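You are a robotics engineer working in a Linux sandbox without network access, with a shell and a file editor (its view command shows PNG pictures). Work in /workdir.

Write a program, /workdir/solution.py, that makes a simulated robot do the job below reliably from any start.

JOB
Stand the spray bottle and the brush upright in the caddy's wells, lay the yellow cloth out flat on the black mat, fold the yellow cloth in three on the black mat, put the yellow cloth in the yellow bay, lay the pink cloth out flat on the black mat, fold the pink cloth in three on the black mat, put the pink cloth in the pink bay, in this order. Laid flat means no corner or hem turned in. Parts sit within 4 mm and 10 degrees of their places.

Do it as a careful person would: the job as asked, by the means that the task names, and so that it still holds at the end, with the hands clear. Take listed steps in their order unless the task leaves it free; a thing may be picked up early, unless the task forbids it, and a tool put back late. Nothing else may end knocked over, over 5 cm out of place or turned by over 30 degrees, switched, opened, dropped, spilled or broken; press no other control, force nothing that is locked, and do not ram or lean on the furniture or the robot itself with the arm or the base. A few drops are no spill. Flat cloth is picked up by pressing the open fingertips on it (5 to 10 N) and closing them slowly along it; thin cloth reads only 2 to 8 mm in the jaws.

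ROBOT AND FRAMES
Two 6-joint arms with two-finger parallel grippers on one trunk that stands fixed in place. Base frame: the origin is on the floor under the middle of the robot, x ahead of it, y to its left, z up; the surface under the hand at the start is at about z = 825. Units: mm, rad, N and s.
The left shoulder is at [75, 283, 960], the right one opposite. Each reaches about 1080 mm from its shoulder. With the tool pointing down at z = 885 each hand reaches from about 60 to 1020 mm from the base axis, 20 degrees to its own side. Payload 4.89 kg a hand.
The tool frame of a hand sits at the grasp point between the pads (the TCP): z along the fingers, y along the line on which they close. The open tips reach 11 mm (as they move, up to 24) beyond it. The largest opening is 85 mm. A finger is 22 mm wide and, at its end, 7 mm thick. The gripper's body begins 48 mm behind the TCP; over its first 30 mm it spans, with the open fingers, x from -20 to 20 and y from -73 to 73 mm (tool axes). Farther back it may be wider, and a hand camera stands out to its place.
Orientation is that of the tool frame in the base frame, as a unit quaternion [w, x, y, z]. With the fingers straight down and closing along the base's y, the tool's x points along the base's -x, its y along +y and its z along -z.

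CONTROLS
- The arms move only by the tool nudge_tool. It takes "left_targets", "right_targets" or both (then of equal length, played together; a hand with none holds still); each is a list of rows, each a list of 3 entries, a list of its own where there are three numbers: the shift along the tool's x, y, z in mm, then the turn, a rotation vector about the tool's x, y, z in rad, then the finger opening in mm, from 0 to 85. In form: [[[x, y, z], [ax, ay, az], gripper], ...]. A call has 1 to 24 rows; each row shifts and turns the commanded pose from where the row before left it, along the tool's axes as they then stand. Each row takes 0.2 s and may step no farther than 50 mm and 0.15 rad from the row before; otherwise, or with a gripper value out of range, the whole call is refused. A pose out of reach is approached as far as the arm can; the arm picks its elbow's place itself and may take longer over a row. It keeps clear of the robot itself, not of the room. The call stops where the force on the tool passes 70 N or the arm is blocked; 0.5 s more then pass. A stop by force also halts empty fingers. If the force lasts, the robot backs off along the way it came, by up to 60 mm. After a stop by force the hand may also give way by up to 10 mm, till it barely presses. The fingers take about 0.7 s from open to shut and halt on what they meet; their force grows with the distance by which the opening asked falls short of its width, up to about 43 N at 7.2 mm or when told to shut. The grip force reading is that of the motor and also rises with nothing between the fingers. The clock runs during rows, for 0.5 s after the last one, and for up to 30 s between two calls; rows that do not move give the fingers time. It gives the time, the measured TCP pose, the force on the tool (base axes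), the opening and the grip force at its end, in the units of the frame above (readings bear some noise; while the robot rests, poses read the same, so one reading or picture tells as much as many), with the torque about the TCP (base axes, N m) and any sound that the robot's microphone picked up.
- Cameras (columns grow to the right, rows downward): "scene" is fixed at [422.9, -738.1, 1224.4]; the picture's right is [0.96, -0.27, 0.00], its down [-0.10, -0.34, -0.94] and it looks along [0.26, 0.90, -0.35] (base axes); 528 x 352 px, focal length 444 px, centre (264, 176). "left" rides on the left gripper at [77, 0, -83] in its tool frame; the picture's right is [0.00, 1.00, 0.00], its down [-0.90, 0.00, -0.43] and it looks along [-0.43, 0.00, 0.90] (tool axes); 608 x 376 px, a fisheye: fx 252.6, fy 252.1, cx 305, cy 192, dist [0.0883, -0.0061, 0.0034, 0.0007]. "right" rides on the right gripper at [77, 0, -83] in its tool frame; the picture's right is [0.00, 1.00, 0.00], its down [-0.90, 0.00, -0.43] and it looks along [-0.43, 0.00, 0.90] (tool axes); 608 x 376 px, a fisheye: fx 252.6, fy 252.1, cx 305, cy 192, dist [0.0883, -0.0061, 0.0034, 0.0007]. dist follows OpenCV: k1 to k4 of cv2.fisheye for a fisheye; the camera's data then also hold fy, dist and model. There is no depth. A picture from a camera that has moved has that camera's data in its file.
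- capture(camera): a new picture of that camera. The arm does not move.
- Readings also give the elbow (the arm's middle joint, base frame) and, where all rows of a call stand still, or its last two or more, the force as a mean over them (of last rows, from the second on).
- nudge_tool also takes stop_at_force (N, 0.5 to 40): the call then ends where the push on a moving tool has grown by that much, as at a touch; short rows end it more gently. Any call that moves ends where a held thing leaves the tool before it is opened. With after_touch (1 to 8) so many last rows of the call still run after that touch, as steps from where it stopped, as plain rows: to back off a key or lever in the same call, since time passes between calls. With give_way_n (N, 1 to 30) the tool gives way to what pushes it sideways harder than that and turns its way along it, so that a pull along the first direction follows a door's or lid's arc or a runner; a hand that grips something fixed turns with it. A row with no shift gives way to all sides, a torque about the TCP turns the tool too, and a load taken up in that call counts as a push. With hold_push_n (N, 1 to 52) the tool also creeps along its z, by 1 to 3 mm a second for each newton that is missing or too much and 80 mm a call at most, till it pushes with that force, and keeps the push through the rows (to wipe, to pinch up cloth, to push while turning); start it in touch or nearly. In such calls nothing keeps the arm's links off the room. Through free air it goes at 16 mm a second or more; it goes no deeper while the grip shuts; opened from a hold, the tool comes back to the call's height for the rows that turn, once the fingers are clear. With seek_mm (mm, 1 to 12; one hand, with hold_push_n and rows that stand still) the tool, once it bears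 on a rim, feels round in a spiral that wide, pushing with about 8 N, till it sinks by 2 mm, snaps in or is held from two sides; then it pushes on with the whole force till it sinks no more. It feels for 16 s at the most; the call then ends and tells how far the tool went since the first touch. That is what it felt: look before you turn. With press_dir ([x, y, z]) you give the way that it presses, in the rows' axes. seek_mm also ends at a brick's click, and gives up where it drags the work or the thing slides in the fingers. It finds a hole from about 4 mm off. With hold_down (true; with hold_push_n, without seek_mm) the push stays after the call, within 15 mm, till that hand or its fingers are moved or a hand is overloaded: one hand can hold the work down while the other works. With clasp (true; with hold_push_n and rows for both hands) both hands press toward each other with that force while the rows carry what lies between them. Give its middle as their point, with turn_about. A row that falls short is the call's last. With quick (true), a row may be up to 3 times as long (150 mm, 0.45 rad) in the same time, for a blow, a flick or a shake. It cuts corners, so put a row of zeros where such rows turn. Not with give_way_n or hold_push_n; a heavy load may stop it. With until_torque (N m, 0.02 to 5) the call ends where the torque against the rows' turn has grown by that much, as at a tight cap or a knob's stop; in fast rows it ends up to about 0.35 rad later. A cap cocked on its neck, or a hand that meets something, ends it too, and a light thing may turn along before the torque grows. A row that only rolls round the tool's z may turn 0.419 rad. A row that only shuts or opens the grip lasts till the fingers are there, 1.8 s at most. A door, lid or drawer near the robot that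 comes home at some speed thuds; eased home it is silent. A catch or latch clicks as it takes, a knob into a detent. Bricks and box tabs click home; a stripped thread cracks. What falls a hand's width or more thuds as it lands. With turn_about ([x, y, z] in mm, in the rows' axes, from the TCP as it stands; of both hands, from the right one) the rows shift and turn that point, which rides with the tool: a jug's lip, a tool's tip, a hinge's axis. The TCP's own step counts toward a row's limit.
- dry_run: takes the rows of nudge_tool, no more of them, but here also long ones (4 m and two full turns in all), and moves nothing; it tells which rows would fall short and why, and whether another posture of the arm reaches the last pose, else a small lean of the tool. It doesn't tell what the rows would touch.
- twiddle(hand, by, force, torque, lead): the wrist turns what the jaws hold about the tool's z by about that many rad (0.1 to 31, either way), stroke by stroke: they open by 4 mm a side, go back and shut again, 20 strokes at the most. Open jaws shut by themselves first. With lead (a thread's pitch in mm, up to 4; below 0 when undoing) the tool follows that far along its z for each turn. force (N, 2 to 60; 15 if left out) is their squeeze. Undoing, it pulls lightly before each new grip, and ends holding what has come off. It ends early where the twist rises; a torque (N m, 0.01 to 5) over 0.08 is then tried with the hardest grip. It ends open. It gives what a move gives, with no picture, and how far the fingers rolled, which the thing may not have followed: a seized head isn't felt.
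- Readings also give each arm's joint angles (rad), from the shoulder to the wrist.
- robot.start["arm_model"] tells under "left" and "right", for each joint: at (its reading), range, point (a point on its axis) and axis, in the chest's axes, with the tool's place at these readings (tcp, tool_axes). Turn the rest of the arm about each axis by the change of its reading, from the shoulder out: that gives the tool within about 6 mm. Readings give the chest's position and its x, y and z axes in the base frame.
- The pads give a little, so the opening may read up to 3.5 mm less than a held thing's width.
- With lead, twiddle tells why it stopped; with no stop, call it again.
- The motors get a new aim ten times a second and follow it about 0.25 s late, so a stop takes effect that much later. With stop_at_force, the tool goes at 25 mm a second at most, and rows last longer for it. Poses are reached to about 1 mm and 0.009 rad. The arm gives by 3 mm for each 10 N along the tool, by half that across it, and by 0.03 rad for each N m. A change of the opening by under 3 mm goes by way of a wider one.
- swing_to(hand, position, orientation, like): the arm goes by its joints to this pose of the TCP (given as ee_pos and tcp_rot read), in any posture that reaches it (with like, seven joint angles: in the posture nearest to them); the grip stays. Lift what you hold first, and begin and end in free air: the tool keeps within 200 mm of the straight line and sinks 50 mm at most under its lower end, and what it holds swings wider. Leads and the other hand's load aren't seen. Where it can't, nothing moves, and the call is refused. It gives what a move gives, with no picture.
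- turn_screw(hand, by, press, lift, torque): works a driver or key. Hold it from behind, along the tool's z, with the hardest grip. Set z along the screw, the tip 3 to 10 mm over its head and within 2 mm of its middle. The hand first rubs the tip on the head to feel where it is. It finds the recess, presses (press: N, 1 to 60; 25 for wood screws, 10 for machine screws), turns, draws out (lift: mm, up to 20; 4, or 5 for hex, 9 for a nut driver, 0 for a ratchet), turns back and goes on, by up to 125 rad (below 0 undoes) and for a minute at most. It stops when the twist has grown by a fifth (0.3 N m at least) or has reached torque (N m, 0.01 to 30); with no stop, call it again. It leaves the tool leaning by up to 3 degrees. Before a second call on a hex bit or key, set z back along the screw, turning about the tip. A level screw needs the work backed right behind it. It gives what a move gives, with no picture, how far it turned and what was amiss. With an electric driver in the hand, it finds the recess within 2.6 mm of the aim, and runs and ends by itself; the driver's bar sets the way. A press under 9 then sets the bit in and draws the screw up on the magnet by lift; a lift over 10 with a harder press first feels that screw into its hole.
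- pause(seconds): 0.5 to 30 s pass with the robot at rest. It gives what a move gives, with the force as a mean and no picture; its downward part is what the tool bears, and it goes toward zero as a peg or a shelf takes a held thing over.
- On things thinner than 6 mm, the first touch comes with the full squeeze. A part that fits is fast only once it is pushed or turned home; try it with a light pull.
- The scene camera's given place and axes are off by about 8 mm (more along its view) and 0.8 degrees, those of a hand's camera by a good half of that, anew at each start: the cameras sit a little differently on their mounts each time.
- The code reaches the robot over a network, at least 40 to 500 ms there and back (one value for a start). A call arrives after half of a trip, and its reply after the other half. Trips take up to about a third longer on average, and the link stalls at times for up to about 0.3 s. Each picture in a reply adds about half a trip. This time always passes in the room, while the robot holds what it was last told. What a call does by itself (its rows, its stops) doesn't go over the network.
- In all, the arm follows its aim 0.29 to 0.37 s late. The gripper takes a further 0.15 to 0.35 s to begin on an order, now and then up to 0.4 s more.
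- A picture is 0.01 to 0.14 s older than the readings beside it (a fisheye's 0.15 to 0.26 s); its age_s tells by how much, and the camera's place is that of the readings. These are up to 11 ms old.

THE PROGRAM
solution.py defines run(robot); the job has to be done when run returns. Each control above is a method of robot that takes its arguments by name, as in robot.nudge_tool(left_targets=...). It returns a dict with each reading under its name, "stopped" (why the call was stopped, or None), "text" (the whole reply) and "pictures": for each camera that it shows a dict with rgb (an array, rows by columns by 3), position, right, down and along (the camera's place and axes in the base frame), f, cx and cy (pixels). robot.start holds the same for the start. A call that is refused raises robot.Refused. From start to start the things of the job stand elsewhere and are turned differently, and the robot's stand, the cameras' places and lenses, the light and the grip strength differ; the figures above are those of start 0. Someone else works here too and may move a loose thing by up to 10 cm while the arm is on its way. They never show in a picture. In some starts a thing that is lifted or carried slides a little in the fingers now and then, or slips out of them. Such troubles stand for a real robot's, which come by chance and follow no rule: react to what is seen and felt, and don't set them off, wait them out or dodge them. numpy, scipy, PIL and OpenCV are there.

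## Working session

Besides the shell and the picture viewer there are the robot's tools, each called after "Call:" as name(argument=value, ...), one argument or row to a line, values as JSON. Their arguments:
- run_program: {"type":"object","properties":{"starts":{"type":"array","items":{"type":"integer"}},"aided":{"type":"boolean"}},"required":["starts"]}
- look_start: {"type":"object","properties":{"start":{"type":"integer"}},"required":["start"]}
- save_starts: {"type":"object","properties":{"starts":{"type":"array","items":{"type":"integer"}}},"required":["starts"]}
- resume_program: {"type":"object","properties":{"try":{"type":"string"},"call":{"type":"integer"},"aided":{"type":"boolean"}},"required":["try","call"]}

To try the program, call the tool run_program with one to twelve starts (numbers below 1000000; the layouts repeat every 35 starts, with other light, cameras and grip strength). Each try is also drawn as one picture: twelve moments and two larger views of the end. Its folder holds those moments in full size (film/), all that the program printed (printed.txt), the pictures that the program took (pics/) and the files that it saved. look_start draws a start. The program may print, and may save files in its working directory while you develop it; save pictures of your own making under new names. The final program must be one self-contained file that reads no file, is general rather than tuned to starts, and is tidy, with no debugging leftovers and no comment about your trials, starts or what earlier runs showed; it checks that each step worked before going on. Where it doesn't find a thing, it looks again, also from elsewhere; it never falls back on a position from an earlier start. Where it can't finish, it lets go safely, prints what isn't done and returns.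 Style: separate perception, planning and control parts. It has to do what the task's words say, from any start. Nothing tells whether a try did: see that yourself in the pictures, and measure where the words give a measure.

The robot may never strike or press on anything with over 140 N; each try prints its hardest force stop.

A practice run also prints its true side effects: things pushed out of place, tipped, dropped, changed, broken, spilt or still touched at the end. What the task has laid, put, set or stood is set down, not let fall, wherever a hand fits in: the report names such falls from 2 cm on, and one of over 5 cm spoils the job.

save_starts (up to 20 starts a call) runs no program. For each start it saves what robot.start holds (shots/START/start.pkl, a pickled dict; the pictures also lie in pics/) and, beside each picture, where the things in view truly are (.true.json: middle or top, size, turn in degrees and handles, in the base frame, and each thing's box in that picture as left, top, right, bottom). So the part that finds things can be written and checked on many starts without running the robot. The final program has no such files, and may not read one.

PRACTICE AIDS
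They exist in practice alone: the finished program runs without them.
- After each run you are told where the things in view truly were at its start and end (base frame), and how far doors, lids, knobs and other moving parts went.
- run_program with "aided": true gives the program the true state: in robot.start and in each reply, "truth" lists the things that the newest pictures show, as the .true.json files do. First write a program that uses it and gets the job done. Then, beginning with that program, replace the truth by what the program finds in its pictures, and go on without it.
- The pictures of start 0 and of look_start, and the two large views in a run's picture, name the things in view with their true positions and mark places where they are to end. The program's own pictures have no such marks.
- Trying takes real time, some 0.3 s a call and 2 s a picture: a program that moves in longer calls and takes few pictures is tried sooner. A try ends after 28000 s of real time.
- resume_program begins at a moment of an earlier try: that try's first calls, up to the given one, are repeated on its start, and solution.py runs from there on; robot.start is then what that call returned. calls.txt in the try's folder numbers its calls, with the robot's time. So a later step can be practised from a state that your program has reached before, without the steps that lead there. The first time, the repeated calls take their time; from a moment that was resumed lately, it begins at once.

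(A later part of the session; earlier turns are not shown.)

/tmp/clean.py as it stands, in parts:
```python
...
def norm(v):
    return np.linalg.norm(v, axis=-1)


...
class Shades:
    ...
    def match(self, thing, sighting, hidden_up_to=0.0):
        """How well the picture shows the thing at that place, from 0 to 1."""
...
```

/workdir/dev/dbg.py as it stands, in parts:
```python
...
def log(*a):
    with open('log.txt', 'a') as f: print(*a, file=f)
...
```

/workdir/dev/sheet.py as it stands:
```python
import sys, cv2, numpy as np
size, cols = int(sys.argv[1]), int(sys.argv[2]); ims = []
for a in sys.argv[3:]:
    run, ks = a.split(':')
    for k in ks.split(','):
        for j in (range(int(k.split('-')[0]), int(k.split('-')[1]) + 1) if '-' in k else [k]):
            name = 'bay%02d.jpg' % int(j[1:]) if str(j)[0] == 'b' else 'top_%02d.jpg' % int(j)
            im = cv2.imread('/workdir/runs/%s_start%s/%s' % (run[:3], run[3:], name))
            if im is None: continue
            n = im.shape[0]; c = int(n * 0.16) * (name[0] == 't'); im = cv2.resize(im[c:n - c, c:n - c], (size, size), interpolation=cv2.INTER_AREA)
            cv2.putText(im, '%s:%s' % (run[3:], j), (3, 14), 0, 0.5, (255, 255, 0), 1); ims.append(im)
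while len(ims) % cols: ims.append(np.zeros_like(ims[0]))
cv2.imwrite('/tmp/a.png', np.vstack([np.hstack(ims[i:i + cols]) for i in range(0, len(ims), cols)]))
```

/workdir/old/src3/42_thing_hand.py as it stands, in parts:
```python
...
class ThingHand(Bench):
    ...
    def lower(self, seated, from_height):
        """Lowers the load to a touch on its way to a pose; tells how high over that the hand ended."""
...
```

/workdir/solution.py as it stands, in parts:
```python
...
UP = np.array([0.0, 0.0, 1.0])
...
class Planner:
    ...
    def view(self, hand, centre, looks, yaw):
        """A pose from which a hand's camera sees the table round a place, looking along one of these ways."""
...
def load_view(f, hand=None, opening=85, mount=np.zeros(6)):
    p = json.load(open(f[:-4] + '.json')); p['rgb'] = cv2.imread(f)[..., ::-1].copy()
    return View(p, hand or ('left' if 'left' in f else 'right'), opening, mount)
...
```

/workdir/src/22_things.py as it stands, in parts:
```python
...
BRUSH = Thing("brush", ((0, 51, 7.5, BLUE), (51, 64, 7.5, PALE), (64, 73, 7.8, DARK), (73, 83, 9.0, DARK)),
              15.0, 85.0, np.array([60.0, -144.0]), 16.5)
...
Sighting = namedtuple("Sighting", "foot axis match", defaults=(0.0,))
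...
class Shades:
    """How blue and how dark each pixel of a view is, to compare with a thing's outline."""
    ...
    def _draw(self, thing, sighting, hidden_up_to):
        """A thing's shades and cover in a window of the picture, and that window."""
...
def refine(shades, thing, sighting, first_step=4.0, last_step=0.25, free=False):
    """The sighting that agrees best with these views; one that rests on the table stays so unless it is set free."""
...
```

```bash
cd /workdir && grep -n "near\|PICK\|FAILED" runs/024_start1211/log.txt | cut -c1-90 | head -30; ls runs/024_start1211/pics | head -60 | tr '\n' ' '; sed -n 95,238p src/22_things.py
```

```text
15:PICK spray bottle [598.6 267.1 825. ] [  0. -40. -40.]
16:   near [599.1 268.6 825. ] [0. 0. 1.] 0.7 TRUE [599.0, 268.0, 882.0] top None
17:   near [599.4 269.4 825. ] [0. 0. 1.] 0.8 TRUE [599.0, 268.0, 882.0] top None
37:PICK brush [668.5 324.8 825. ] [-30. 120. 100.]
38:   near [669.  323.3 825. ] [0. 0. 1.] 0.42 TRUE [669.0, 325.0, 867.0] top None
47:PICK brush [669.4 324.2 825. ] [-30. 120. 100.]
48:   near [669.4 322.7 825. ] [0. 0. 1.] 0.34 TRUE [669.0, 325.0, 867.0] top None
57:PICK brush [669.5 324.3 825. ] [-30. 120. 100.]
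58:   near [669.  323.3 825. ] [0. 0. 1.] 0.35 TRUE [669.0, 325.0, 867.0] top None
67:PICK brush [669.6 324.4 825. ] [-30. 120. 100.]
68:   near [669.6 322.9 825. ] [0. 0. 1.] 0.34 TRUE [669.0, 325.0, 867.0] top None
77:PICK brush [669.7 325.2 825. ] [-30. 120. 100.]
78:   near [669.7 323.2 825. ] [0. 0. 1.] 0.35 TRUE [669.0, 325.0, 867.0] top None
87:PICK brush [669.6 324.1 825. ] [-30. 120. 100.]
88:   near [669.6 323.1 825. ] [0. 0. 1.] 0.43 TRUE [669.0, 325.0, 867.0] top None
97:PICK brush [670.1 324.  825. ] [-30. 120. 100.]
98:   near [669.6 323.  825. ] [0. 0. 1.] 0.34 TRUE [669.0, 325.0, 867.0] top None
109:PICK brush [669.5 324.4 825. ] [-30. 120. 100.]
110:   near [669.  322.9 825. ] [0. 0. 1.] 0.4 TRUE [669.0, 325.0, 867.0] top None
120:PICK brush [669.2 324.  825. ] [-30. 120. 100.]
121:   near [669.7 323.  825. ] [0. 0. 1.] 0.39 TRUE [669.0, 325.0, 867.0] top None
130:PICK brush [669.6 324.6 825. ] [-30. 120. 100.]
131:   near [669.1 323.1 825. ] [0. 0. 1.] 0.36 TRUE [669.0, 325.0, 867.0] top None
132:FAILED the brush could not be stood in its well
140:PICK brush [667.9 324.7 825. ] [-30. 120. 100.]
141:   near [669.4 323.2 825. ] [0. 0. 1.] 0.4 TRUE [669.0, 325.0, 867.0] top None
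150:PICK brush [670.3 324.  825. ] [-30. 110. 100.]
151:   near [669.3 323.  825. ] [0. 0. 1.] 0.42 TRUE [669.0, 325.0, 867.0] top None
160:PICK brush [670.1 324.5 825. ] [-30. 120. 100.]
161:   near [669.1 323.  825. ] [0. 0. 1.] 0.34 TRUE [669.0, 325.0, 867.0] top None
000_left.json 000_left.png 000_right.json 000_right.png 000_scene.json 000_scene.png 002_left.json 002_left.png 005_left.json 005_left.png 007_right.json 007_right.png 010_right.json 010_right.png 013_right.json 013_right.png 015_right.json 015_right.png 017_left.json 017_left.png 020_left.json 020_left.png 024_left.json 024_left.png 028_left.json 028_left.png 043_right.json 043_right.png 045_right.json 045_right.png 047_right.json 047_right.png 050_right.json 050_right.png 052_left.json 052_left.png 054_left.json 054_left.png 059_left.json 059_left.png 061_right.json 061_right.png 063_right.json 063_right.png 066_left.json 066_left.png 068_left.json 068_left.png 071_left.json 071_left.png 073_left.json 073_left.png 077_left.json 077_left.png 079_right.json 079_right.png 081_right.json 081_right.png 084_left.json 084_left.png     """How blue and how dark each pixel of a view is, to compare with a thing's outline."""

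    def __init__(self, view):
        rgb = view.rgb.astype(np.float32)
        least = rgb.min(-1)
        rgb /= np.median(rgb[(least >= np.percentile(least, 75)) & (least <= np.percentile(least, 95))], 0)
        red, green, blue = np.moveaxis(rgb, -1, 0)
        blueness = np.clip(((blue - np.maximum(red, 0.7 * green)) / (blue + red + 0.2) - 0.1) / 0.2, 0, 1)
        darkness = np.clip((0.55 - rgb.max(-1)) / 0.2, 0, 1) * (1 - blueness)
        rows, cols = np.indices(blueness.shape)
        self.view, self.maps, self.seen = view, np.dstack([blueness, darkness]), view.sees(np.dstack([cols, rows]))

    def blue_patches(self):
        """The middle pixels of the patches of blue."""
        _, _, sizes, middles = cv2.connectedComponentsWithStats(np.uint8((self.maps[..., 0] > 0.5) & self.seen))
        return [middle for middle, size in zip(middles[1:], sizes[1:, cv2.CC_STAT_AREA]) if 15 < size < 9000]

    def _draw(self, thing, sighting, hidden_up_to):
        """A thing's shades and cover in a window of the picture, and that window."""
        foot, axis = sighting.foot, sighting.axis
        across = unit(np.cross(axis, [0.6, 0.0, 0.8]))
        ring = direction(deg(np.arange(0, 360, 15.0))).T @ np.array([across, np.cross(axis, across)])
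        eye = (self.view.place - foot) @ axis
        parts = sorted(((max(low, hidden_up_to), high, radius, shade) for low, high, radius, shade in thing.parts
                        if high > hidden_up_to), key=lambda part: -abs((part[0] + part[1]) / 2 - eye))
        hulls = [self.view.project(np.concatenate([foot + end * axis + radius * ring for end in (low, high)]))
                 for low, high, radius, _ in parts]
        size = np.array(self.seen.shape[::-1])
        low, high = (np.clip(np.int32(edge), 0, size) for edge in (np.min(hulls, (0, 1)) - 5, np.max(hulls, (0, 1)) + 6))
        if (high - low).min() < 4:
            return None, None
        fine = np.zeros((*(high - low)[::-1] * 4, 3), np.float32)
        for hull, part in zip(hulls, parts):
            cv2.fillConvexPoly(fine, cv2.convexHull(np.int32(((hull - low) * 4 + 1.5) * 16)), (*part[3], 1.0), shift=4)
        drawn = cv2.GaussianBlur(cv2.resize(fine, tuple(map(int, high - low)), interpolation=cv2.INTER_AREA), (0, 0), 0.7)
        return drawn, np.s_[low[1]:high[1], low[0]:high[0]]

    def match(self, thing, sighting, hidden_up_to=0.0):
        """How well the picture shows the thing at that place, from 0 to 1."""
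        drawn, window = self._draw(thing, sighting, hidden_up_to)
        if drawn is None:
            return 0.0
        wanted, cover, shown = drawn[..., :2], drawn[..., 2], self.maps[window]
        seen = self.seen[window][..., None]
        near = cv2.dilate(cover, disc(3))
        weight = np.dstack([near, 0.8 * cover + 0.2 * near]) * seen
        both, either = ((weight * join(wanted, shown)).sum((0, 1)) for join in (np.minimum, np.maximum))
        amount = (wanted * seen).sum((0, 1))
        worst = (both / (either + 1))[amount > 0.2 * amount.max()].min(initial=1.0)
        in_view = amount.sum() / (wanted.sum() + 1)
        return (both.sum() / (either.sum() + 5) * worst) ** 0.5 * min(1.0, in_view / 0.6)

    def strike_off(self, thing, sighting):
        """Leaves out the pixels of a thing that is known, so that it isn't taken for another."""
        drawn, window = self._draw(thing, sighting, 0.0)
        if drawn is not None:
            self.seen[window] &= cv2.dilate(drawn[..., 2], disc(2)) < 0.3


def climb(score, start, first_step, last_step):
    """The best point near start, by ever smaller steps along each axis."""
    best, value, step = np.array(start, float), score(np.array(start, float)), first_step
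    steps = np.r_[np.eye(len(best)), -np.eye(len(best))]
    while step >= last_step:
        tries = [(score(point), point) for point in best + step * steps]
        better, point = max(tries, key=lambda option: option[0])
        if better > value:
            best, value = point, better
        else:
            step /= 2
    return best, value


def agreement(shades, thing, sighting, hidden_up_to=0.0):
    return np.mean([s.match(thing, sighting, hidden_up_to) for s in shades])


def refine(shades, thing, sighting, first_step=4.0, last_step=0.25, free=False):
    """The sighting that agrees best with these views; one that rests on the table stays so unless it is set free."""
    half = thing.length / 2
    if free or not rests(sighting):
        shifts, turns = np.eye(3), np.linalg.svd(sighting.axis[None])[2][1:]
    else:
        shifts, turns = np.eye(3)[:2], np.zeros((0, 3)) if stands(sighting) else np.cross(UP, sighting.axis)[None]

    def moved(x):
        axis = unit(half * sighting.axis + x[len(shifts):] @ turns)
        return Sighting(sighting.foot + x[:len(shifts)] @ shifts + half * (sighting.axis - axis), axis)
    x, match = climb(lambda x: agreement(shades, thing, moved(x)), np.zeros(len(shifts) + len(turns)), first_step, last_step)
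    return moved(x)._replace(match=match)


def guesses_for(shades, thing, floor_at):
    """Ways in which a thing might stand or lie at each blue patch of a view, the likeliest first."""
    guesses = []
    for pixel in shades.blue_patches():
        for low, high, _, shade in thing.parts:
            for axis in [UP] + [np.r_[direction(a), 0.0] for a in deg(np.arange(0, 360, 20.0))] if shade == BLUE else []:
                rise = (low + high) / 2 if axis[2] else thing.width / 2
                floor = floor_at(shades.view.on_plane(pixel, TABLE_Z + rise))
                if floor is not None:
                    guess = Sighting(shades.view.on_plane(pixel, floor + rise) - (low + high) / 2 * axis, axis)
                    guesses.append(guess._replace(match=shades.match(thing, guess)))
    return sorted(guesses, key=lambda guess: -guess.match)


def distinct(guesses):
    """The guesses that point another way than all those before them."""
    return [g for k, g in enumerate(guesses) if all(g.axis @ other.axis < 0.9 for other in guesses[:k])]


def find_thing(shades, thing, floor_at):
    """The best sighting of a thing in two views, or None; floor_at(p) is the table's height, None off it."""
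    standing, lying, propped = [], [], []
    for one in shades:
        guesses = guesses_for(one, thing, floor_at)
        standing += [g for g in guesses if stands(g)][:3]
        for guess in [g for g in guesses if not stands(g)][:6]:
            toward_eye = one.view.place - guess.foot - guess.axis * thing.length / 2
            lying.append(guess)
            propped += [guess._replace(foot=guess.foot + rise * toward_eye / toward_eye[2]) for rise in (12, 24, 40)]

    def best(guesses):
        return sorted(guesses, key=lambda guess: -agreement(shades, thing, guess))
    found = [refine(shades, thing, guess, last_step=1.0) for guess in best(standing)[:3] + distinct(best(lying))[:3]]
    loose = [refine(shades, thing, guess, last_step=1.0, free=True) for guess in best(found)[:2] + distinct(best(propped))[:2]]
    found += [s for s in loose if s.foot[2] + min(thing.length * s.axis[2], 0) > TABLE_Z - 8 and s.axis[2] < np.cos(MOST_LEAN)]

    def likelihood(sighting):
        in_caddy = (floor_at(sighting.foot) or 0) > TABLE_Z + MAT_THICKNESS + 1
        return sighting.match + 0.04 * stands(sighting) - (not rests(sighting)) * (0.04 if in_caddy else 0.1)
    return max(found, key=likelihood, default=None)


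def in_well(shades, thing, caddy, floor_at):
    """Whether the views show a thing upright in its well, and not much more clearly elsewhere."""
    foot = caddy.world(thing.well)
    tilt, match = climb(lambda x: agreement(shades, thing, Sighting(foot, unit(np.r_[x, 100.0])), WELL_DEPTH + 8),
                        (0.0, 0.0), 4.0, 0.5)
    log('   inwell', thing.name, tilt, round(match, 2))
    if match < 0.35 or np.arctan(norm(tilt) / 100) > MOST_LEAN:
        return False
    elsewhere = match < 0.55 and find_thing(shades, thing, floor_at)
    return not elsewhere or elsewhere.match < match + 0.2 or norm(elsewhere.foot - foot) < 8
```

```bash
cd /workdir && python3 -c "
import cv2,numpy as np
a=[cv2.imread('runs/024_start1211/pics/%s_left.png'%k) for k in ('059','077')]
cv2.imwrite('/tmp/a.png',cv2.resize(np.hstack(a),None,fx=1.5,fy=1.5,interpolation=cv2.INTER_CUBIC))"; grep -h "near" runs/02[0-4]_*/log.txt | grep -v "1211" | python3 -c "
import sys,re,numpy as np
rows=[]
for l in sys.stdin:
    m=re.match(r' *near \[(.*?)\] \[(.*?)\] (\S+) TRUE \[(.*?)\]',l)
    if m:
        p=np.array(m[1].split(),float); t=np.array(m[4].split(','),float); ax=np.array(m[2].split(),float)
        rows.append((float(m[3]),round(float(np.linalg.norm(p[:2]-t[:2])),1),ax[2],t[2]))
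rows.sort(); print([r for r in rows if r[0]<0.6 and not (r[3]==867 and r[0]<0.45 and r[1]<2.5)]); print(len(rows))"
```

```text
[(0.0, 156.1, np.float64(0.0), np.float64(836.0)), (0.02, 1.2, np.float64(1.0), np.float64(871.0)), (0.26, 512.3, np.float64(0.0), np.float64(867.0)), (0.27, 5.5, np.float64(0.81), np.float64(870.0)), (0.31, 511.1, np.float64(0.0), np.float64(867.0)), (0.36, 515.5, np.float64(0.06), np.float64(867.0)), (0.37, 2.5, np.float64(1.0), np.float64(867.0)), (0.38, 513.5, np.float64(0.07), np.float64(867.0)), (0.45, 1.3, np.float64(1.0), np.float64(867.0)), (0.46, 0.6, np.float64(1.0), np.float64(867.0)), (0.48, 0.8, np.float64(1.0), np.float64(867.0)), (0.48, 173.3, np.float64(-0.71), np.float64(843.0)), (0.49, 25.8, np.float64(0.9), np.float64(870.0)), (0.51, 0.3, np.float64(1.0), np.float64(867.0)), (0.53, 41.3, np.float64(0.0), np.float64(838.0)), (0.54, 1.5, np.float64(1.0), np.float64(867.0)), (0.54, 1.9, np.float64(1.0), np.float64(867.0)), (0.56, 1.7, np.float64(1.0), np.float64(867.0)), (0.57, 1.0, np.float64(1.0), np.float64(867.0)), (0.57, 1.1, np.float64(1.0), np.float64(867.0)), (0.57, 1.7, np.float64(1.0), np.float64(867.0)), (0.58, 0.9, np.float64(1.0), np.float64(867.0)), (0.58, 2.2, np.float64(1.0), np.float64(867.0)), (0.59, 1.7, np.float64(1.0), np.float64(867.0)), (0.59, 1.7, np.float64(1.0), np.float64(867.0)), (0.59, 3.6, np.float64(0.73), np.float64(870.0))]
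383
```

View /tmp/a.png

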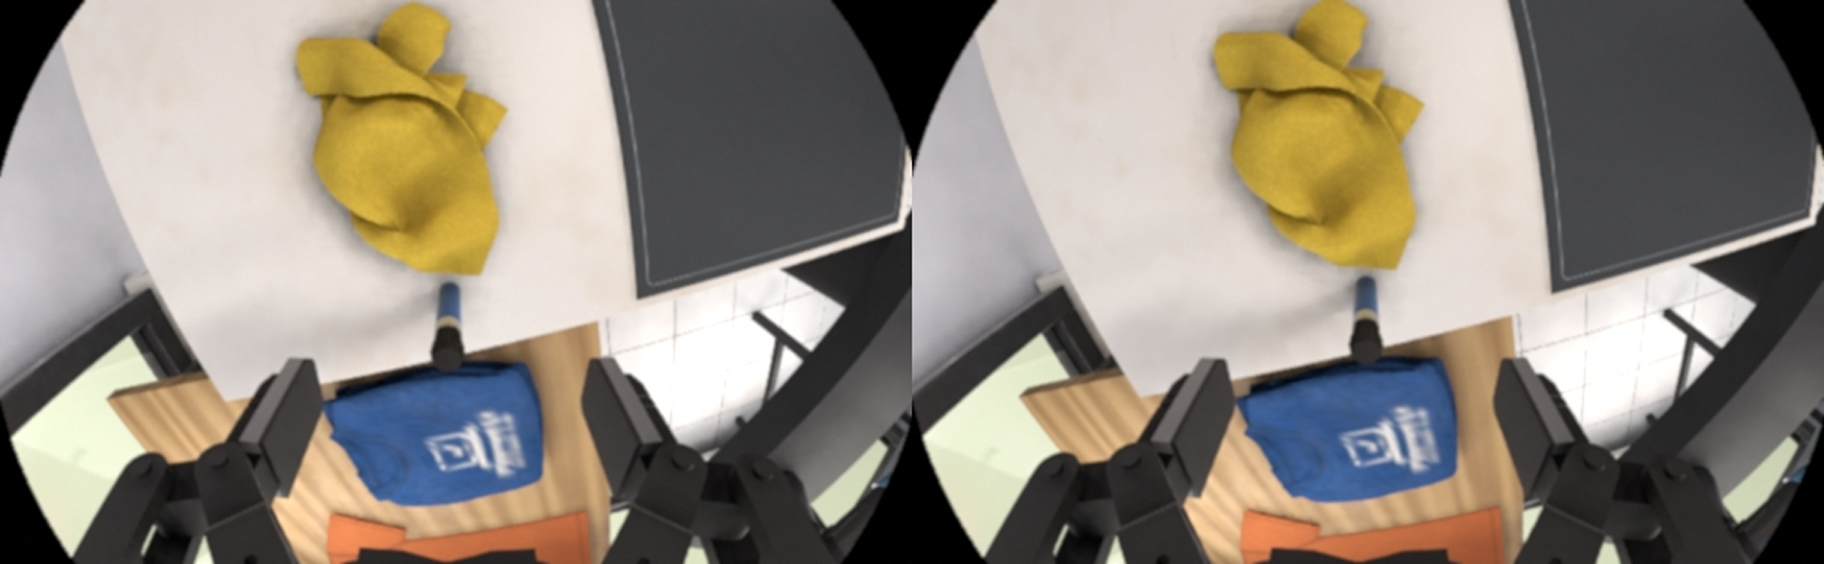

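```bash
cd /workdir && cat > /tmp/t2.py <<'E'
exec(open('/workdir/solution.py').read())
mount=np.array([4.2092, 0.17738, 1.30866, 0.00057, -0.00564, 0.00198])
out=[]
for k in ('059','077'):
    s=Shades(load_view('/workdir/runs/024_start1211/pics/%s_left.png'%k,mount=mount))
    g=refine([s],BRUSH,Sighting(np.array([669.,324.5,825.]),UP),2.0,0.5); print(g)
    d,w=s._draw(BRUSH,g,0.0)
    f=lambda m: np.uint8(255*np.dstack([m[...,0],m[...,1],0*m[...,0]]))
    out+= [s.view.rgb[w][...,::-1],f(d),f(s.maps[w]),np.uint8(255*np.dstack([s.seen[w]]*3))]
    print([round(s.match(BRUSH,g._replace(foot=g.foot+[dx,dy,0])),2) for dx,dy in ((10,0),(-10,0),(0,10),(0,-10),(30,0),(-30,0),(-30,30),(-60,60),(0,60))])
h=max(o.shape[0] for o in out)
cv2.imwrite('/tmp/a.png',cv2.resize(np.hstack([np.pad(o,((0,h-o.shape[0]),(0,2),(0,0))) for o in out]),None,fx=5,fy=5,interpolation=cv2.INTER_NEAREST))
E
python3 /tmp/t2.py; sed -n 1,30p src/22_things.py; grep -H "near" runs/02[0-4]_*/log.txt | grep -v "1211" | awk '{for(i=1;i<=NF;i++) if($i=="TRUE" && $(i-1)<0.5) print}' | cut -c1-130
```

```text
Sighting(foot=array([669.5, 323.5, 825. ]), axis=array([0., 0., 1.]), match=np.float32(0.41909295))
[np.float32(0.11), np.float32(0.18), np.float32(0.18), np.float32(0.21), np.float32(0.0), np.float32(0.0), np.float32(0.0), np.float32(0.0), np.float32(0.0)]
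Sighting(foot=array([669. , 322.5, 825. ]), axis=array([0., 0., 1.]), match=np.float32(0.343631))
[np.float32(0.12), np.float32(0.15), np.float32(0.17), np.float32(0.16), np.float32(0.0), np.float32(0.0), np.float32(0.0), np.float32(0.0), np.float32(0.0)]


# ----------------------------------------------------------------------------
# Perception: the caddy
# ----------------------------------------------------------------------------

def find_caddy(view):
    """The frame of the caddy's floor, found by its yellow and its pink bay; None if it isn't in view."""
    step, best = 4.0, (0.0, None)
    grid = square_grid((0, 0), 400, step)
    bay = tuple(int(round(s / step)) | 1 for s in BAY_SIZE)
    apart = int(round((BAYS["pink"] - BAYS["yellow"])[0] / step))
    for yaw in deg(np.arange(-90, 0, 3.0)):
        frame = Frame(np.r_[view.place[:2], TABLE_Z + CADDY_FLOOR], yaw)
        rgb, seen = view.from_above(frame, grid)
        yellow, pink = (cv2.blur(np.float32(colour_mask(rgb, colour) & seen), bay) for colour in BAYS)
        score = np.minimum(yellow[:, :-apart], pink[:, apart:]) + 0.2 * (yellow[:, :-apart] + pink[:, apart:])
        index = np.unravel_index(np.argmax(score), score.shape)
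        if score[index] > best[0]:
            best = (score[index], Frame(frame.world(grid[index] - BAYS["yellow"]), yaw))
    return fit_caddy(view, best[1]) if best[0] > 0.8 else None


def fit_caddy(view, caddy):
    """Fits the caddy's frame to the edges of the bays' floors, or of the walls that hide them; None if few agree."""
    rim, outward_normals = rectangle_rim(BAY_SIZE, 5.0, 8.0)
    points, normals = np.concatenate([rim + bay for bay in BAYS.values()]), np.tile(outward_normals, (2, 1))
    greyness = -cv2.GaussianBlur(np.ptp(view.rgb, axis=-1).astype(np.float32), (0, 0), 0.7)

    def frame_of(x):
runs/020_start1157/log.txt:   near [569.1  64.8 806.8] [-0.36  0.24  0.9 ] 0.49 TRUE [569.0, 39.0, 870.0] top None
runs/020_start1166/log.txt:   near [ 715.7 -190.5  851.5] [-0.31 -0.95  0.  ] 0.31 TRUE [776.0, 317.0, 867.0] top None
runs/020_start1166/log.txt:   near [ 709.3 -192.1  860.9] [-0.27 -0.96  0.07] 0.38 TRUE [776.0, 317.0, 867.0] top None
runs/020_start1166/log.txt:   near [ 718.  -192.   848.5] [-0.37 -0.93  0.  ] 0.26 TRUE [776.0, 317.0, 867.0] top None
runs/020_start1166/log.txt:   near [ 706.6 -193.8  866.2] [-0.26 -0.96  0.06] 0.36 TRUE [776.0, 317.0, 867.0] top None
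runs/020_start1166/log.txt:   near [ 758.2 -105.2  829. ] [0. 0. 1.] 0.02 TRUE [758.0, -104.0, 871.0] top None
runs/020_start1166/log.txt:   near [668.9  22.4 860.5] [ 0.51 -0.48 -0.71] 0.48 TRUE [533.0, 130.0, 843.0] top None
runs/020_start1166/log.txt:   near [585.2 -79.6 822.9] [-0.41  0.42  0.81] 0.27 TRUE [581.0, -76.0, 870.0] top None
runs/021_start1176/log.txt:   near [668.2 324.  825. ] [0. 0. 1.] 0.45 TRUE [669.0, 325.0, 867.0] top None
runs/022_start1189/log.txt:   near [585.6  77.9 834.5] [-0.41 -0.91  0.  ] 0.0 TRUE [499.0, -52.0, 836.0] top None
runs/024_start1213/log.txt:   near [646.5 317.7 825. ] [0. 0. 1.] 0.46 TRUE [646.0, 318.0, 867.0] top None
runs/024_start1213/log.txt:   near [646.6 317.5 825. ] [0. 0. 1.] 0.48 TRUE [646.0, 318.0, 867.0] top None
```

View /tmp/a.png

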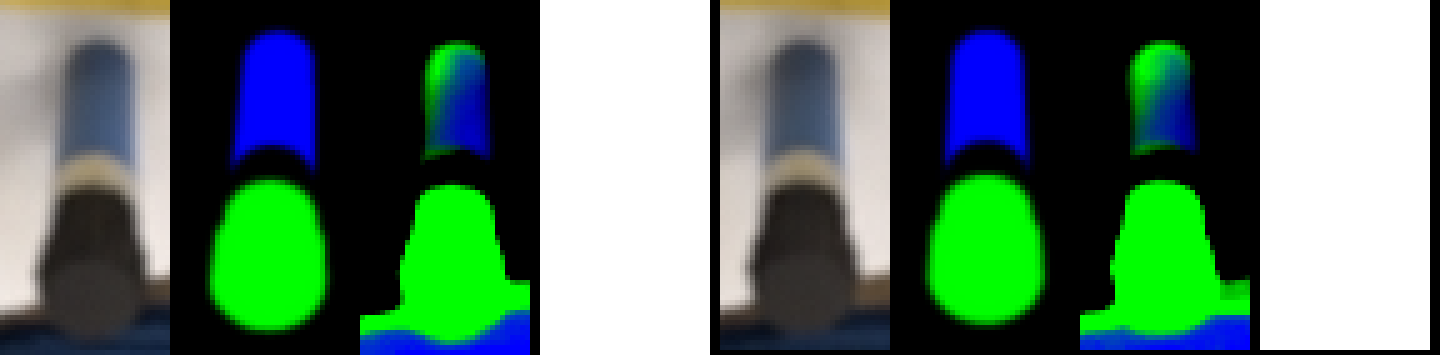

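```bash
cd /workdir && cat > dev/after.py <<'E'
import glob,re,sys
for d in sorted(sum((glob.glob('runs/%s_*'%r) for r in sys.argv[1:]),[])):
    out=[]; n=0; L=open(d+'/log.txt').read().split('\n'); strip=False
    for l in L:
        w=l.split(); 
        if not w: continue
        if w[0]=='view': n=w[1]
        elif w[0]=='CLOTH': out.append('\n   '+w[1][0].upper())
        elif w[0]=='FLAT': out.append('|F%s@%s'%('x' if w[1]=='extra' else '' if w[1]=='None' else '?',n)); strip=False
        elif w[0] in('FOLDED','AGAIN'):
            m=re.match(r'\w+ \[(.*?)\] \[(.*?)\] (\S+) (\S+)',l); out.append('%s#%s(%s m%.0f)'%(w[0][0].lower(),n,'x'.join(x.rstrip('.') for x in m[2].split()),float(m[4])))
        elif w[0]=='FORCED': out.append('!'+w[-1][0])
        elif w[0]=='STRIP': strip=True
        elif w[0]=='pinched' and strip: out.append('S[%s %s]'%(w[4][1:],w[6][1:])); strip=False
        elif w[0]=='HANG': out.append('H'+re.search(r'\[.*?\]',l)[0].replace('.','').replace('  ',' '))
        elif w[0]=='INBAY':
            m=re.search(r'TRUE \[(.*?)\] top (\d+)',l); e=re.search(r'array\(\[(.*?)\]\), \S*?\(?(-?[\d.]+)\)+ (\w+)',l)
            out.append('B(%s|%s)'%(e and re.sub(' ','',e[1])+','+e[3][0], m and ','.join('%.0f'%float(x) for x in m[1].split()[:2])))
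        elif w[0] in('LAYBACK','NUDGE','OPEN','FETCH','DONE','FAILED'): out.append(w[0]+(' None' if l.startswith('OPEN None') or l.startswith('OPEN False') else ''))
    print(d[5:8]+d[-4:],' '.join(out))
E
python3 dev/after.py 024
```

```text
0241203 
   Y !r |Fx@12 |F@17 f#18(168x248 m8) f#19(87x254 m5) !l !r S[2.3 6.6] !w H[50 4] LAYBACK a#20(98x251 m5) S[2.3 2.0] a#21(95x250 m10) S[2.8 2.6] H[-10 62] B(17.8,4.3,T|12,8) NUDGE B(1.9,-2.6,T|5,3) DONE 
   P FAILED 
   P FAILED 
   P FAILED
0241204 
   Y !r |Fx@11 |F@22 f#23(166x251 m6) f#24(83x258 m12) OPEN |F@29 f#30(169x247 m9) f#31(80x252 m7) !r S[9.2 2.6] H[78 62] LAYBACK a#32(103x247 m11) S[2.0 2.0] !w H[76 60] LAYBACK a#33(99x251 m16) S[3.6 2.3] H[34 46] B(3.8,-6.9,F|-35,-4) NUDGE B(9.,-1.3,F|-35,-2) NUDGE B(7.5,-0.4,F|-37,-1) FETCH |F@53 f#54(167x249 m6) f#55(82x254 m4) S[2.8 4.4] H[ 20 -16] B(2.5,5.,T|1,2) NUDGE B(1.5,2.,T|0,-1) DONE 
   P FAILED 
   P FAILED 
   P FAILED
0241205 
   Y !r |Fx@10 |F@64 f#65(167x249 m4) f#66(84x252 m4) !r S[3.1 2.4] H[ 8 56] LAYBACK a#67(80x256 m6) S[4.7 3.1] H[-12  8] B(0.4,-3.5,T|3,-3) DONE 
   P FAILED 
   P FAILED 
   P FAILED
0241206 
   Y !r |Fx@10 |F@22 f#23(165x247 m5) f#24(86x250 m5) !r S[4.3 1.9] !w H[-14 74] LAYBACK a#25(85x254 m10) S[4.4 6.8] H[-10  6] B(-2.9,-4.6,T|-6,1) NUDGE B(-0.5,-0.5,T|-4,2) DONE 
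   P !r |Fx@31 |F?@63 f#64(164x243 m33) OPEN None FAILED 
   P FAILED 
   P FAILED
0241207 
   Y !r |Fx@11 |F@17 f#18(161x249 m3) f#19(88x253 m4) !r S[4.5 2.1] !w H[70 68] LAYBACK a#20(89x242 m18) S[2.5 2.8] H[ 52 -12] LAYBACK a#21(88x247 m13) S[3.3 2.9] H[62 -8] B(6.,2.1,F|-17,-3) NUDGE B(-17.7,1.8,F|-18,-4) NUDGE B(-11.5,3.7,F|-12,-2) FETCH |F@31 f#32(123x253 m10) OPEN None |F@36 f#37(119x248 m10) OPEN |F@44 f#45(154x244 m11) f#46(93x250 m7) S[2.5 5.7] H[ 4 -2] B(-1.3,4.9,T|-5,6) NUDGE B(-7.1,4.4,T|-4,6) NUDGE B(-5.5,2.4,T|-3,4) DONE 
   P |F@54 f#55(171x248 m4) f#56(81x256 m4) !l !r S[6.5 2.2] !w H[10 48] LAYBACK a#57(103x253 m27) OPEN FAILED 
   P FAILED 
   P FAILED
0241208 
   Y !r |Fx@11 |F@15 f#16(166x250 m6) f#17(87x251 m7) !r S[4.0 3.0] H[-8 58] LAYBACK a#18(81x255 m7) S[4.1 2.8] H[-4 10] B(2.4,-2.6,T|-4,0) DONE 
   P !r |Fx@24 |F@30 f#31(169x248 m6) f#32(82x252 m4) !l !r S[2.7 2.3] !w H[42 36] LAYBACK a#33(95x254 m12) S[1.5 10.3] a#34(88x251 m6) S[3.0 11.4] H[34 46] B(13.,-0.,F|-42,6) NUDGE B(8.5,-0.6,F|-44,5) NUDGE B(7.5,-0.1,F|-45,6) FETCH |F@42 f#43(159x249 m5) f#44(85x253 m5) S[4.0 4.0] H[ 2 -8] B(-6.2,-4.9,T|-9,-2) NUDGE B(-3.5,-1.,T|-5,0) DONE B(3.4,-3.6,T|1,0) B(-4.5,-1.,T|-6,0)
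0241209 
   Y !r |Fx@10 |F@16 f#17(165x250 m7) f#18(90x252 m3) !l !r S[2.3 2.2] !w H[62 68] LAYBACK a#20(82x263 m15) OPEN |F@41 f#42(155x246 m26) OPEN None |F@56 f#57(168x246 m5) f#58(92x250 m4) S[2.7 2.7] H[22 6] B(-2.,-1.,T|-4,2) DONE 
   P FAILED 
   P FAILED 
   P FAILED
0241210 
   Y !r |Fx@10 |F@16 f#17(166x251 m3) f#18(82x253 m4) !r S[3.6 2.3] !w H[-8 76] LAYBACK a#19(87x249 m9) S[3.9 2.1] a#20(80x253 m8) S[4.7 3.3] H[-16  0] B(0.5,-8.5,T|-2,-5) NUDGE B(1.5,-2.,T|-2,-1) DONE 
   P !r |Fx@25 |F@30 f#31(166x251 m7) f#32(91x252 m4) !l !r S[1.5 1.7] !w H[84 80] LAYBACK a#33(92x255 m8) S[1.7 0.0] a#34(85x254 m8) S[3.3 2.7] H[-10 22] B(0.7,-5.5,T|-0,-3) NUDGE B(-1.6,-1.4,T|-1,-1) DONE B(1.5,-2.,T|-2,-2) B(-2.1,-1.3,T|-1,-1)
0241211 FAILED FAILED FAILED
0241212 
   Y !r |Fx@12 |F@19 f#20(167x248 m4) f#21(80x252 m5) !l !r S[4.3 3.1] H[ 4 50] LAYBACK a#22(103x253 m31) OPEN FAILED 
   Y FAILED 
   Y FAILED
0241213 
   Y !r |Fx@17 |F@27 f#28(168x247 m7) f#29(83x252 m4) !l !r S[2.4 2.9] H[46 38] LAYBACK a#30(82x259 m8) S[2.3 2.0] !w H[42 34] LAYBACK a#31(87x258 m12) S[6.6 2.0] H[-10 60] B(12.7,3.3,T|10,9) NUDGE B(4.8,-2.4,T|6,5) NUDGE B(-0.6,2.,T|4,7) DONE 
   P |F@38 f#39(168x247 m3) f#40(81x252 m5) !l S[6.7 4.3] H[12 -6] B(8.5,4.,T|8,1) NUDGE B(1.,1.,T|4,-1) DONE B(-0.1,2.,T|4,7) B(1.,1.,T|4,-1)
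0241214 
   Y !r |Fx@14 |F@19 f#20(158x245 m15) f#21(87x247 m8) !r S[3.2 0.0] a#22(81x246 m10) S[4.8 2.1] !w H[-12 -4] B(0.5,4.1,T|5,5) NUDGE B(-3.5,-9.3,T|5,4) NUDGE B(-6.,-9.2,T|3,6) DONE 
   P !r |Fx@28 |F@36 f#37(167x249 m11) f#38(84x255 m3) !l !r S[2.4 7.0] H[42 10] LAYBACK a#39(88x257 m12) S[3.6 3.2] H[ 2 -2] B(-0.5,-0.,T|-4,-3) DONE B(-6.,-9.2,T|4,6) NUDGE B(-5.5,-8.7,T|3,8) B(-0.,0.5,T|-4,-4)
```

```bash
cd /workdir && cat > dev/scoop2.py <<'E'
import glob,re,sys,numpy as np
rows=[]
for d in sorted(sum((glob.glob('runs/%s_*'%r) for r in sys.argv[1:]),[])):
    L=open(d+'/log.txt').read().split('\n'); f=[]; forced=False; st=None; n=0
    for l in L:
        w=l.split()
        if not w: continue
        if w[0]=='view': n=w[1]
        if w[0]=='FLAT': f=[]; forced=False; st=None
        if w[0]=='FOLDED':
            m=re.match(r'\w+ \[(.*?)\] \[(.*?)\] (\S+) (\S+) \w+ TRUE \[.*?\] top (\d+) (.*)',l)
            if m: f.append((np.array(m[1].split(),float),np.array(m[2].split(),float),float(m[3]),np.array([c.split(',') for c in m[6].split()],float),n))
        if w[0]=='FORCED' and w[1]=='flap': forced=True
        if w[0]=='STRIP' and len(f)==2 and not forced and st is None: st='go'
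        elif w[0]=='pinched' and st=='go':
            (c1,s1,a1,_,_),(c2,s2,a2,k,n2)=f; ax=np.array([np.cos(np.radians(a2)),np.sin(np.radians(a2))])
            near1=c1@ax-s1[0]/2; near2=c2@ax-s2[0]/2
            tips=k[np.argsort(k[:,:2]@ax)[:2]]; tips=tips[np.argsort(-tips[:,1])]
            rows.append([d[5:8]+d[-4:]+':'+n2,s1[0],s2[0],near2-near1,tips[:,:2]@ax-near1,tips[:,2],float(w[4][1:]),float(w[6][1:]),'']); st='p'
        elif w[0]=='HANG' and st=='p': rows[-1][-1]=re.search(r'\[.*?\]',l)[0]; st='d'
        elif w[0] in('AGAIN',) and st=='p': st='d'
for r in sorted(rows,key=lambda r:246-r[1]-0+r[2]-(r[1]-r[2])-(246-r[1])): print(r[0],'w1 %.0f w2 %.0f short %.0f edge %.0f'%(r[1],r[2],2*r[2]-r[1],r[3]),'tips',r[4].round(),r[5],'S',r[6],r[7],r[8])
E
python3 dev/scoop2.py 018 019 020 021 022 023 024
```

```text
0211167:13 w1 169 w2 80 short -9 edge 4 tips [0. 5.] [10.  5.] S 3.3 3.5 [4. 2.]
0191120:18 w1 170 w2 81 short -8 edge 4 tips [-3.  3.] [8. 2.] S 3.2 3.3 
0191123:20 w1 168 w2 80 short -8 edge 3 tips [5. 2.] [2. 3.] S 9.4 4.4 
0211175:13 w1 170 w2 81 short -8 edge -1 tips [-10.   1.] [5. 7.] S 3.4 7.2 [-6.  4.]
0191140:31 w1 167 w2 80 short -7 edge 8 tips [8. 7.] [1. 1.] S 3.8 4.2 
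0191152:42 w1 169 w2 81 short -7 edge 3 tips [2. 4.] [1. 1.] S 4.1 2.7 
0201160:32 w1 169 w2 81 short -7 edge 4 tips [4. 4.] [1. 1.] S 11.6 3.4 [ 6. -4.]
0211169:17 w1 169 w2 81 short -7 edge 4 tips [4. 5.] [2. 1.] S 2.8 6.3 [10. -6.]
0211169:24 w1 167 w2 80 short -7 edge 5 tips [6. 4.] [2. 1.] S 4.1 7.0 [14.  0.]
0211175:33 w1 167 w2 80 short -7 edge 5 tips [6. 7.] [1. 1.] S 3.8 3.6 [ 2. -4.]
0221184:22 w1 169 w2 81 short -7 edge 6 tips [4. 6.] [1. 1.] S 7.4 2.8 [-12.  10.]
0221190:49 w1 171 w2 82 short -7 edge 2 tips [-0.  6.] [ 7. 14.] S 2.9 3.8 [18. -2.]
0231193:30 w1 167 w2 80 short -7 edge 5 tips [8. 6.] [7. 1.] S 3.6 6.3 [-2. 10.]
0221179:30 w1 168 w2 81 short -6 edge 2 tips [3. 4.] [2. 1.] S 3.2 4.5 [-8.  2.]
0221180:51 w1 168 w2 81 short -6 edge 7 tips [ 9. 11.] [6. 1.] S 3.5 3.4 [ 2. 24.]
0221189:27 w1 170 w2 82 short -6 edge 4 tips [3. 5.] [1. 3.] S 9.1 8.8 [66. 64.]
0231191:43 w1 168 w2 81 short -6 edge 6 tips [9. 7.] [1. 1.] S 9.1 3.9 [60.  6.]
0191121:23 w1 167 w2 81 short -5 edge 5 tips [6. 5.] [6. 1.] S 3.7 5.2 
0191129:19 w1 167 w2 81 short -5 edge 2 tips [4. 5.] [ 3. 14.] S 3.6 2.4 
0201163:35 w1 169 w2 82 short -5 edge 2 tips [2. 5.] [3. 1.] S 7.7 2.3 
0201165:76 w1 167 w2 81 short -5 edge 5 tips [5. 7.] [1. 3.] S 2.8 2.6 [20. -6.]
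0211170:13 w1 169 w2 82 short -5 edge 2 tips [2. 4.] [2. 1.] S 7.7 3.7 [-4.  6.]
0211171:17 w1 167 w2 81 short -5 edge 0 tips [2. 1.] [3. 1.] S 3.6 7.3 [10. -2.]
0211172:25 w1 169 w2 82 short -5 edge 1 tips [-2.  2.] [7. 1.] S 3.4 3.3 [54.  8.]
0211173:21 w1 169 w2 82 short -5 edge 7 tips [ 4. 13.] [2. 1.] S 2.4 2.8 [64.  8.]
0211174:12 w1 169 w2 82 short -5 edge -1 tips [4. 3.] [ 2. 15.] S 3.1 4.1 [-4. 10.]
0211178:16 w1 165 w2 80 short -5 edge 3 tips [13.  5.] [16. 11.] S 3.6 3.1 [10. -6.]
0221179:12 w1 167 w2 81 short -5 edge 6 tips [5. 7.] [4. 1.] S 3.2 4.1 [-6. -0.]
0191131:13 w1 164 w2 80 short -4 edge 2 tips [6. 1.] [12.  1.] S 2.7 3.0 
0191140:18 w1 168 w2 82 short -4 edge -2 tips [-2. -2.] [5. 1.] S 3.8 3.6 
0191142:17 w1 168 w2 82 short -4 edge 5 tips [4. 3.] [4. 1.] S 6.8 11.2 
0191148:28 w1 168 w2 82 short -4 edge 5 tips [3. 4.] [9. 1.] S 2.6 3.6 
0191152:26 w1 168 w2 82 short -4 edge 5 tips [4. 6.] [2. 1.] S 6.8 6.2 
0201155:18 w1 168 w2 82 short -4 edge 3 tips [5. 2.] [1. 2.] S 4.5 4.2 [ 2. -2.]
0201156:46 w1 168 w2 82 short -4 edge 2 tips [1. 4.] [9. 1.] S 2.8 3.7 [ 6. 32.]
0211168:11 w1 162 w2 79 short -4 edge 8 tips [ 8. 17.] [ 8. 12.] S 2.9 2.8 [-0. -0.]
0221183:40 w1 162 w2 79 short -4 edge -16 tips [-13. -24.] [17. 12.] S 2.3 2.8 
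0221187:24 w1 168 w2 82 short -4 edge 4 tips [4. 4.] [4. 1.] S 4.1 3.8 [-4. -2.]
0221187:46 w1 168 w2 82 short -4 edge 4 tips [2. 4.] [1. 2.] S 6.7 7.7 [-4. 14.]
0231195:27 w1 168 w2 82 short -4 edge 5 tips [3. 7.] [2. 1.] S 3.3 3.6 [-8.  2.]
0231198:51 w1 166 w2 81 short -4 edge 5 tips [4. 5.] [1. 1.] S 4.1 6.1 [-4. -8.]
0201156:18 w1 167 w2 82 short -3 edge 1 tips [4. 5.] [9. 1.] S 3.4 4.7 
0201158:14 w1 169 w2 83 short -3 edge -3 tips [-4. -0.] [ 7. 12.] S 2.4 3.4 
0211167:21 w1 167 w2 82 short -3 edge 4 tips [4. 2.] [1. 2.] S 5.3 3.4 [ 20. -12.]
0211174:39 w1 165 w2 81 short -3 edge 3 tips [5. 7.] [1. 1.] S 3.5 4.0 [10. 10.]
0241204:55 w1 167 w2 82 short -3 edge 2 tips [5. 3.] [2. 1.] S 2.8 4.4 [ 20. -16.]
0191133:34 w1 168 w2 83 short -2 edge -0 tips [-6.  1.] [ 9. 10.] S 11.3 11.6 
0201163:18 w1 163 w2 81 short -1 edge 2 tips [3. 7.] [ 1. 12.] S 7.2 2.7 [-4. -2.]
0221182:17 w1 165 w2 82 short -1 edge 8 tips [10.  9.] [1. 8.] S 3.7 2.8 [4. 4.]
0231193:53 w1 168 w2 84 short 0 edge 5 tips [5. 5.] [1. 6.] S 3.7 4.1 [ 12. -12.]
0231196:35 w1 168 w2 84 short 0 edge 3 tips [4. 4.] [1. 4.] S 3.4 3.9 [2. 6.]
0191120:31 w1 169 w2 85 short 1 edge 2 tips [3. 2.] [2. 7.] S 12.0 12.4 
0211168:34 w1 167 w2 84 short 1 edge 4 tips [5. 2.] [2. 1.] S 4.5 4.8 [  6. -14.]
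0211177:12 w1 167 w2 84 short 1 edge 2 tips [1. 4.] [9. 1.] S 2.9 4.2 [2. 8.]
0191133:17 w1 166 w2 84 short 2 edge 4 tips [3. 3.] [2. 5.] S 7.4 12.3 
0201157:25 w1 162 w2 82 short 2 edge -6 tips [-6. -5.] [3. 3.] S 3.2 3.2 [-12.  16.]
0201159:23 w1 164 w2 83 short 2 edge 4 tips [6. 4.] [3. 2.] S 2.8 11.2 [-6.  4.]
0221182:28 w1 168 w2 85 short 2 edge 3 tips [6. 7.] [2. 1.] S 3.5 3.3 [-10.  22.]
0221188:13 w1 166 w2 84 short 2 edge 4 tips [5. 5.] [2. 8.] S 11.8 2.9 [ 18. -10.]
0221184:11 w1 169 w2 86 short 3 edge 4 tips [4. 2.] [3. 2.] S 3.8 5.5 [-8.  2.]
0221186:18 w1 166 w2 85 short 4 edge 3 tips [4. 4.] [8. 2.] S 3.3 3.2 [-8. 20.]
0191131:24 w1 169 w2 87 short 5 edge -6 tips [-4.  5.] [1. 1.] S 2.3 2.0 
0201158:36 w1 174 w2 90 short 6 edge -2 tips [ 3. -6.] [12. 12.] S 1.6 2.8 
0201164:34 w1 162 w2 84 short 6 edge 4 tips [12.  3.] [12. 12.] S 2.6 2.8 [ 6. -2.]
0211176:27 w1 172 w2 89 short 6 edge -5 tips [-3.  1.] [ 8. 21.] S 3.0 2.8 [ 6. 20.]
0231191:51 w1 158 w2 84 short 10 edge 4 tips [4. 7.] [12.  1.] S 3.1 12.4 [-4. 10.]
0201161:97 w1 155 w2 83 short 11 edge 0 tips [ 6. -1.] [ 3. 12.] S 3.4 2.9 
0201162:35 w1 167 w2 89 short 11 edge 3 tips [4. 5.] [7. 1.] S 3.3 7.1 [-0.  2.]
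0211171:51 w1 161 w2 86 short 11 edge -0 tips [ 3. -1.] [13. 11.] S 3.2 3.3 [6. 4.]
0221181:31 w1 171 w2 91 short 11 edge -9 tips [-5. -6.] [11.  9.] S 3.2 3.8 [14.  4.]
0221183:13 w1 167 w2 89 short 11 edge 3 tips [4. 6.] [11.  5.] S 3.3 3.3 [-10.  -6.]
0241208:44 w1 159 w2 85 short 11 edge -2 tips [-7. -1.] [9. 1.] S 4.0 4.0 [ 2. -8.]
0211173:13 w1 164 w2 88 short 12 edge 1 tips [5. 0.] [ 5. 11.] S 3.3 3.3 [-4.  6.]
0211176:16 w1 154 w2 83 short 12 edge 0 tips [5. 1.] [14.  1.] S 3.4 2.3 
0221185:13 w1 156 w2 84 short 12 edge -47 tips [-42. -40.] [16.  9.] S 3.3 3.9 [ 8. -6.]
0231197:39 w1 168 w2 90 short 12 edge 3 tips [4. 4.] [1. 5.] S 4.4 3.2 [  4. -10.]
0221180:25 w1 165 w2 89 short 13 edge 4 tips [6. 5.] [ 2. 10.] S 3.8 2.7 [-10.   8.]
0221185:35 w1 163 w2 88 short 13 edge -1 tips [2. 1.] [ 9. 12.] S 3.3 3.5 [-6. -6.]
0211177:22 w1 165 w2 90 short 15 edge -2 tips [-2. -4.] [10.  2.] S 3.2 3.0 [-2. 20.]
0211178:27 w1 159 w2 87 short 15 edge -23 tips [-23. -22.] [15. 13.] S 3.1 3.0 [4. 2.]
0221181:22 w1 155 w2 85 short 15 edge 7 tips [8. 8.] [ 4. 11.] S 3.1 2.8 [  0. -12.]
0191142:42 w1 166 w2 91 short 16 edge 2 tips [1. 5.] [8. 7.] S 3.1 4.1 
0211172:13 w1 160 w2 88 short 16 edge -29 tips [-23. -30.] [3. 7.] S 5.4 5.0 [-10.  16.]
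0241209:58 w1 168 w2 92 short 16 edge 3 tips [1. 3.] [6. 2.] S 2.7 2.7 [22.  6.]
0221190:12 w1 167 w2 92 short 17 edge 5 tips [6. 9.] [ 2. 10.] S 4.5 2.7 [-18.  -2.]
0191123:38 w1 155 w2 87 short 19 edge 9 tips [ 8. 10.] [2. 1.] S 4.3 3.2 
0191129:35 w1 157 w2 91 short 25 edge -13 tips [-2. -8.] [18.  1.] S 5.9 3.1 
0241207:46 w1 154 w2 93 short 32 edge -14 tips [-14. -16.] [14.  1.] S 2.5 5.7 [ 4. -2.]
```

```bash
cd /workdir && ls runs/024_start1214/bay*.jpg | wc -l; python3 dev/sheet.py 260 7 0241203:19-21,b2,b3 0241204:32,33 0241213:29-31,b2,b3,b4 0241212:22 0241214:20-22,b2,b3,b4,b9 0241207:57,20,21 0241208:33,34 0241209:20 0241210:33
```

```text
11
```

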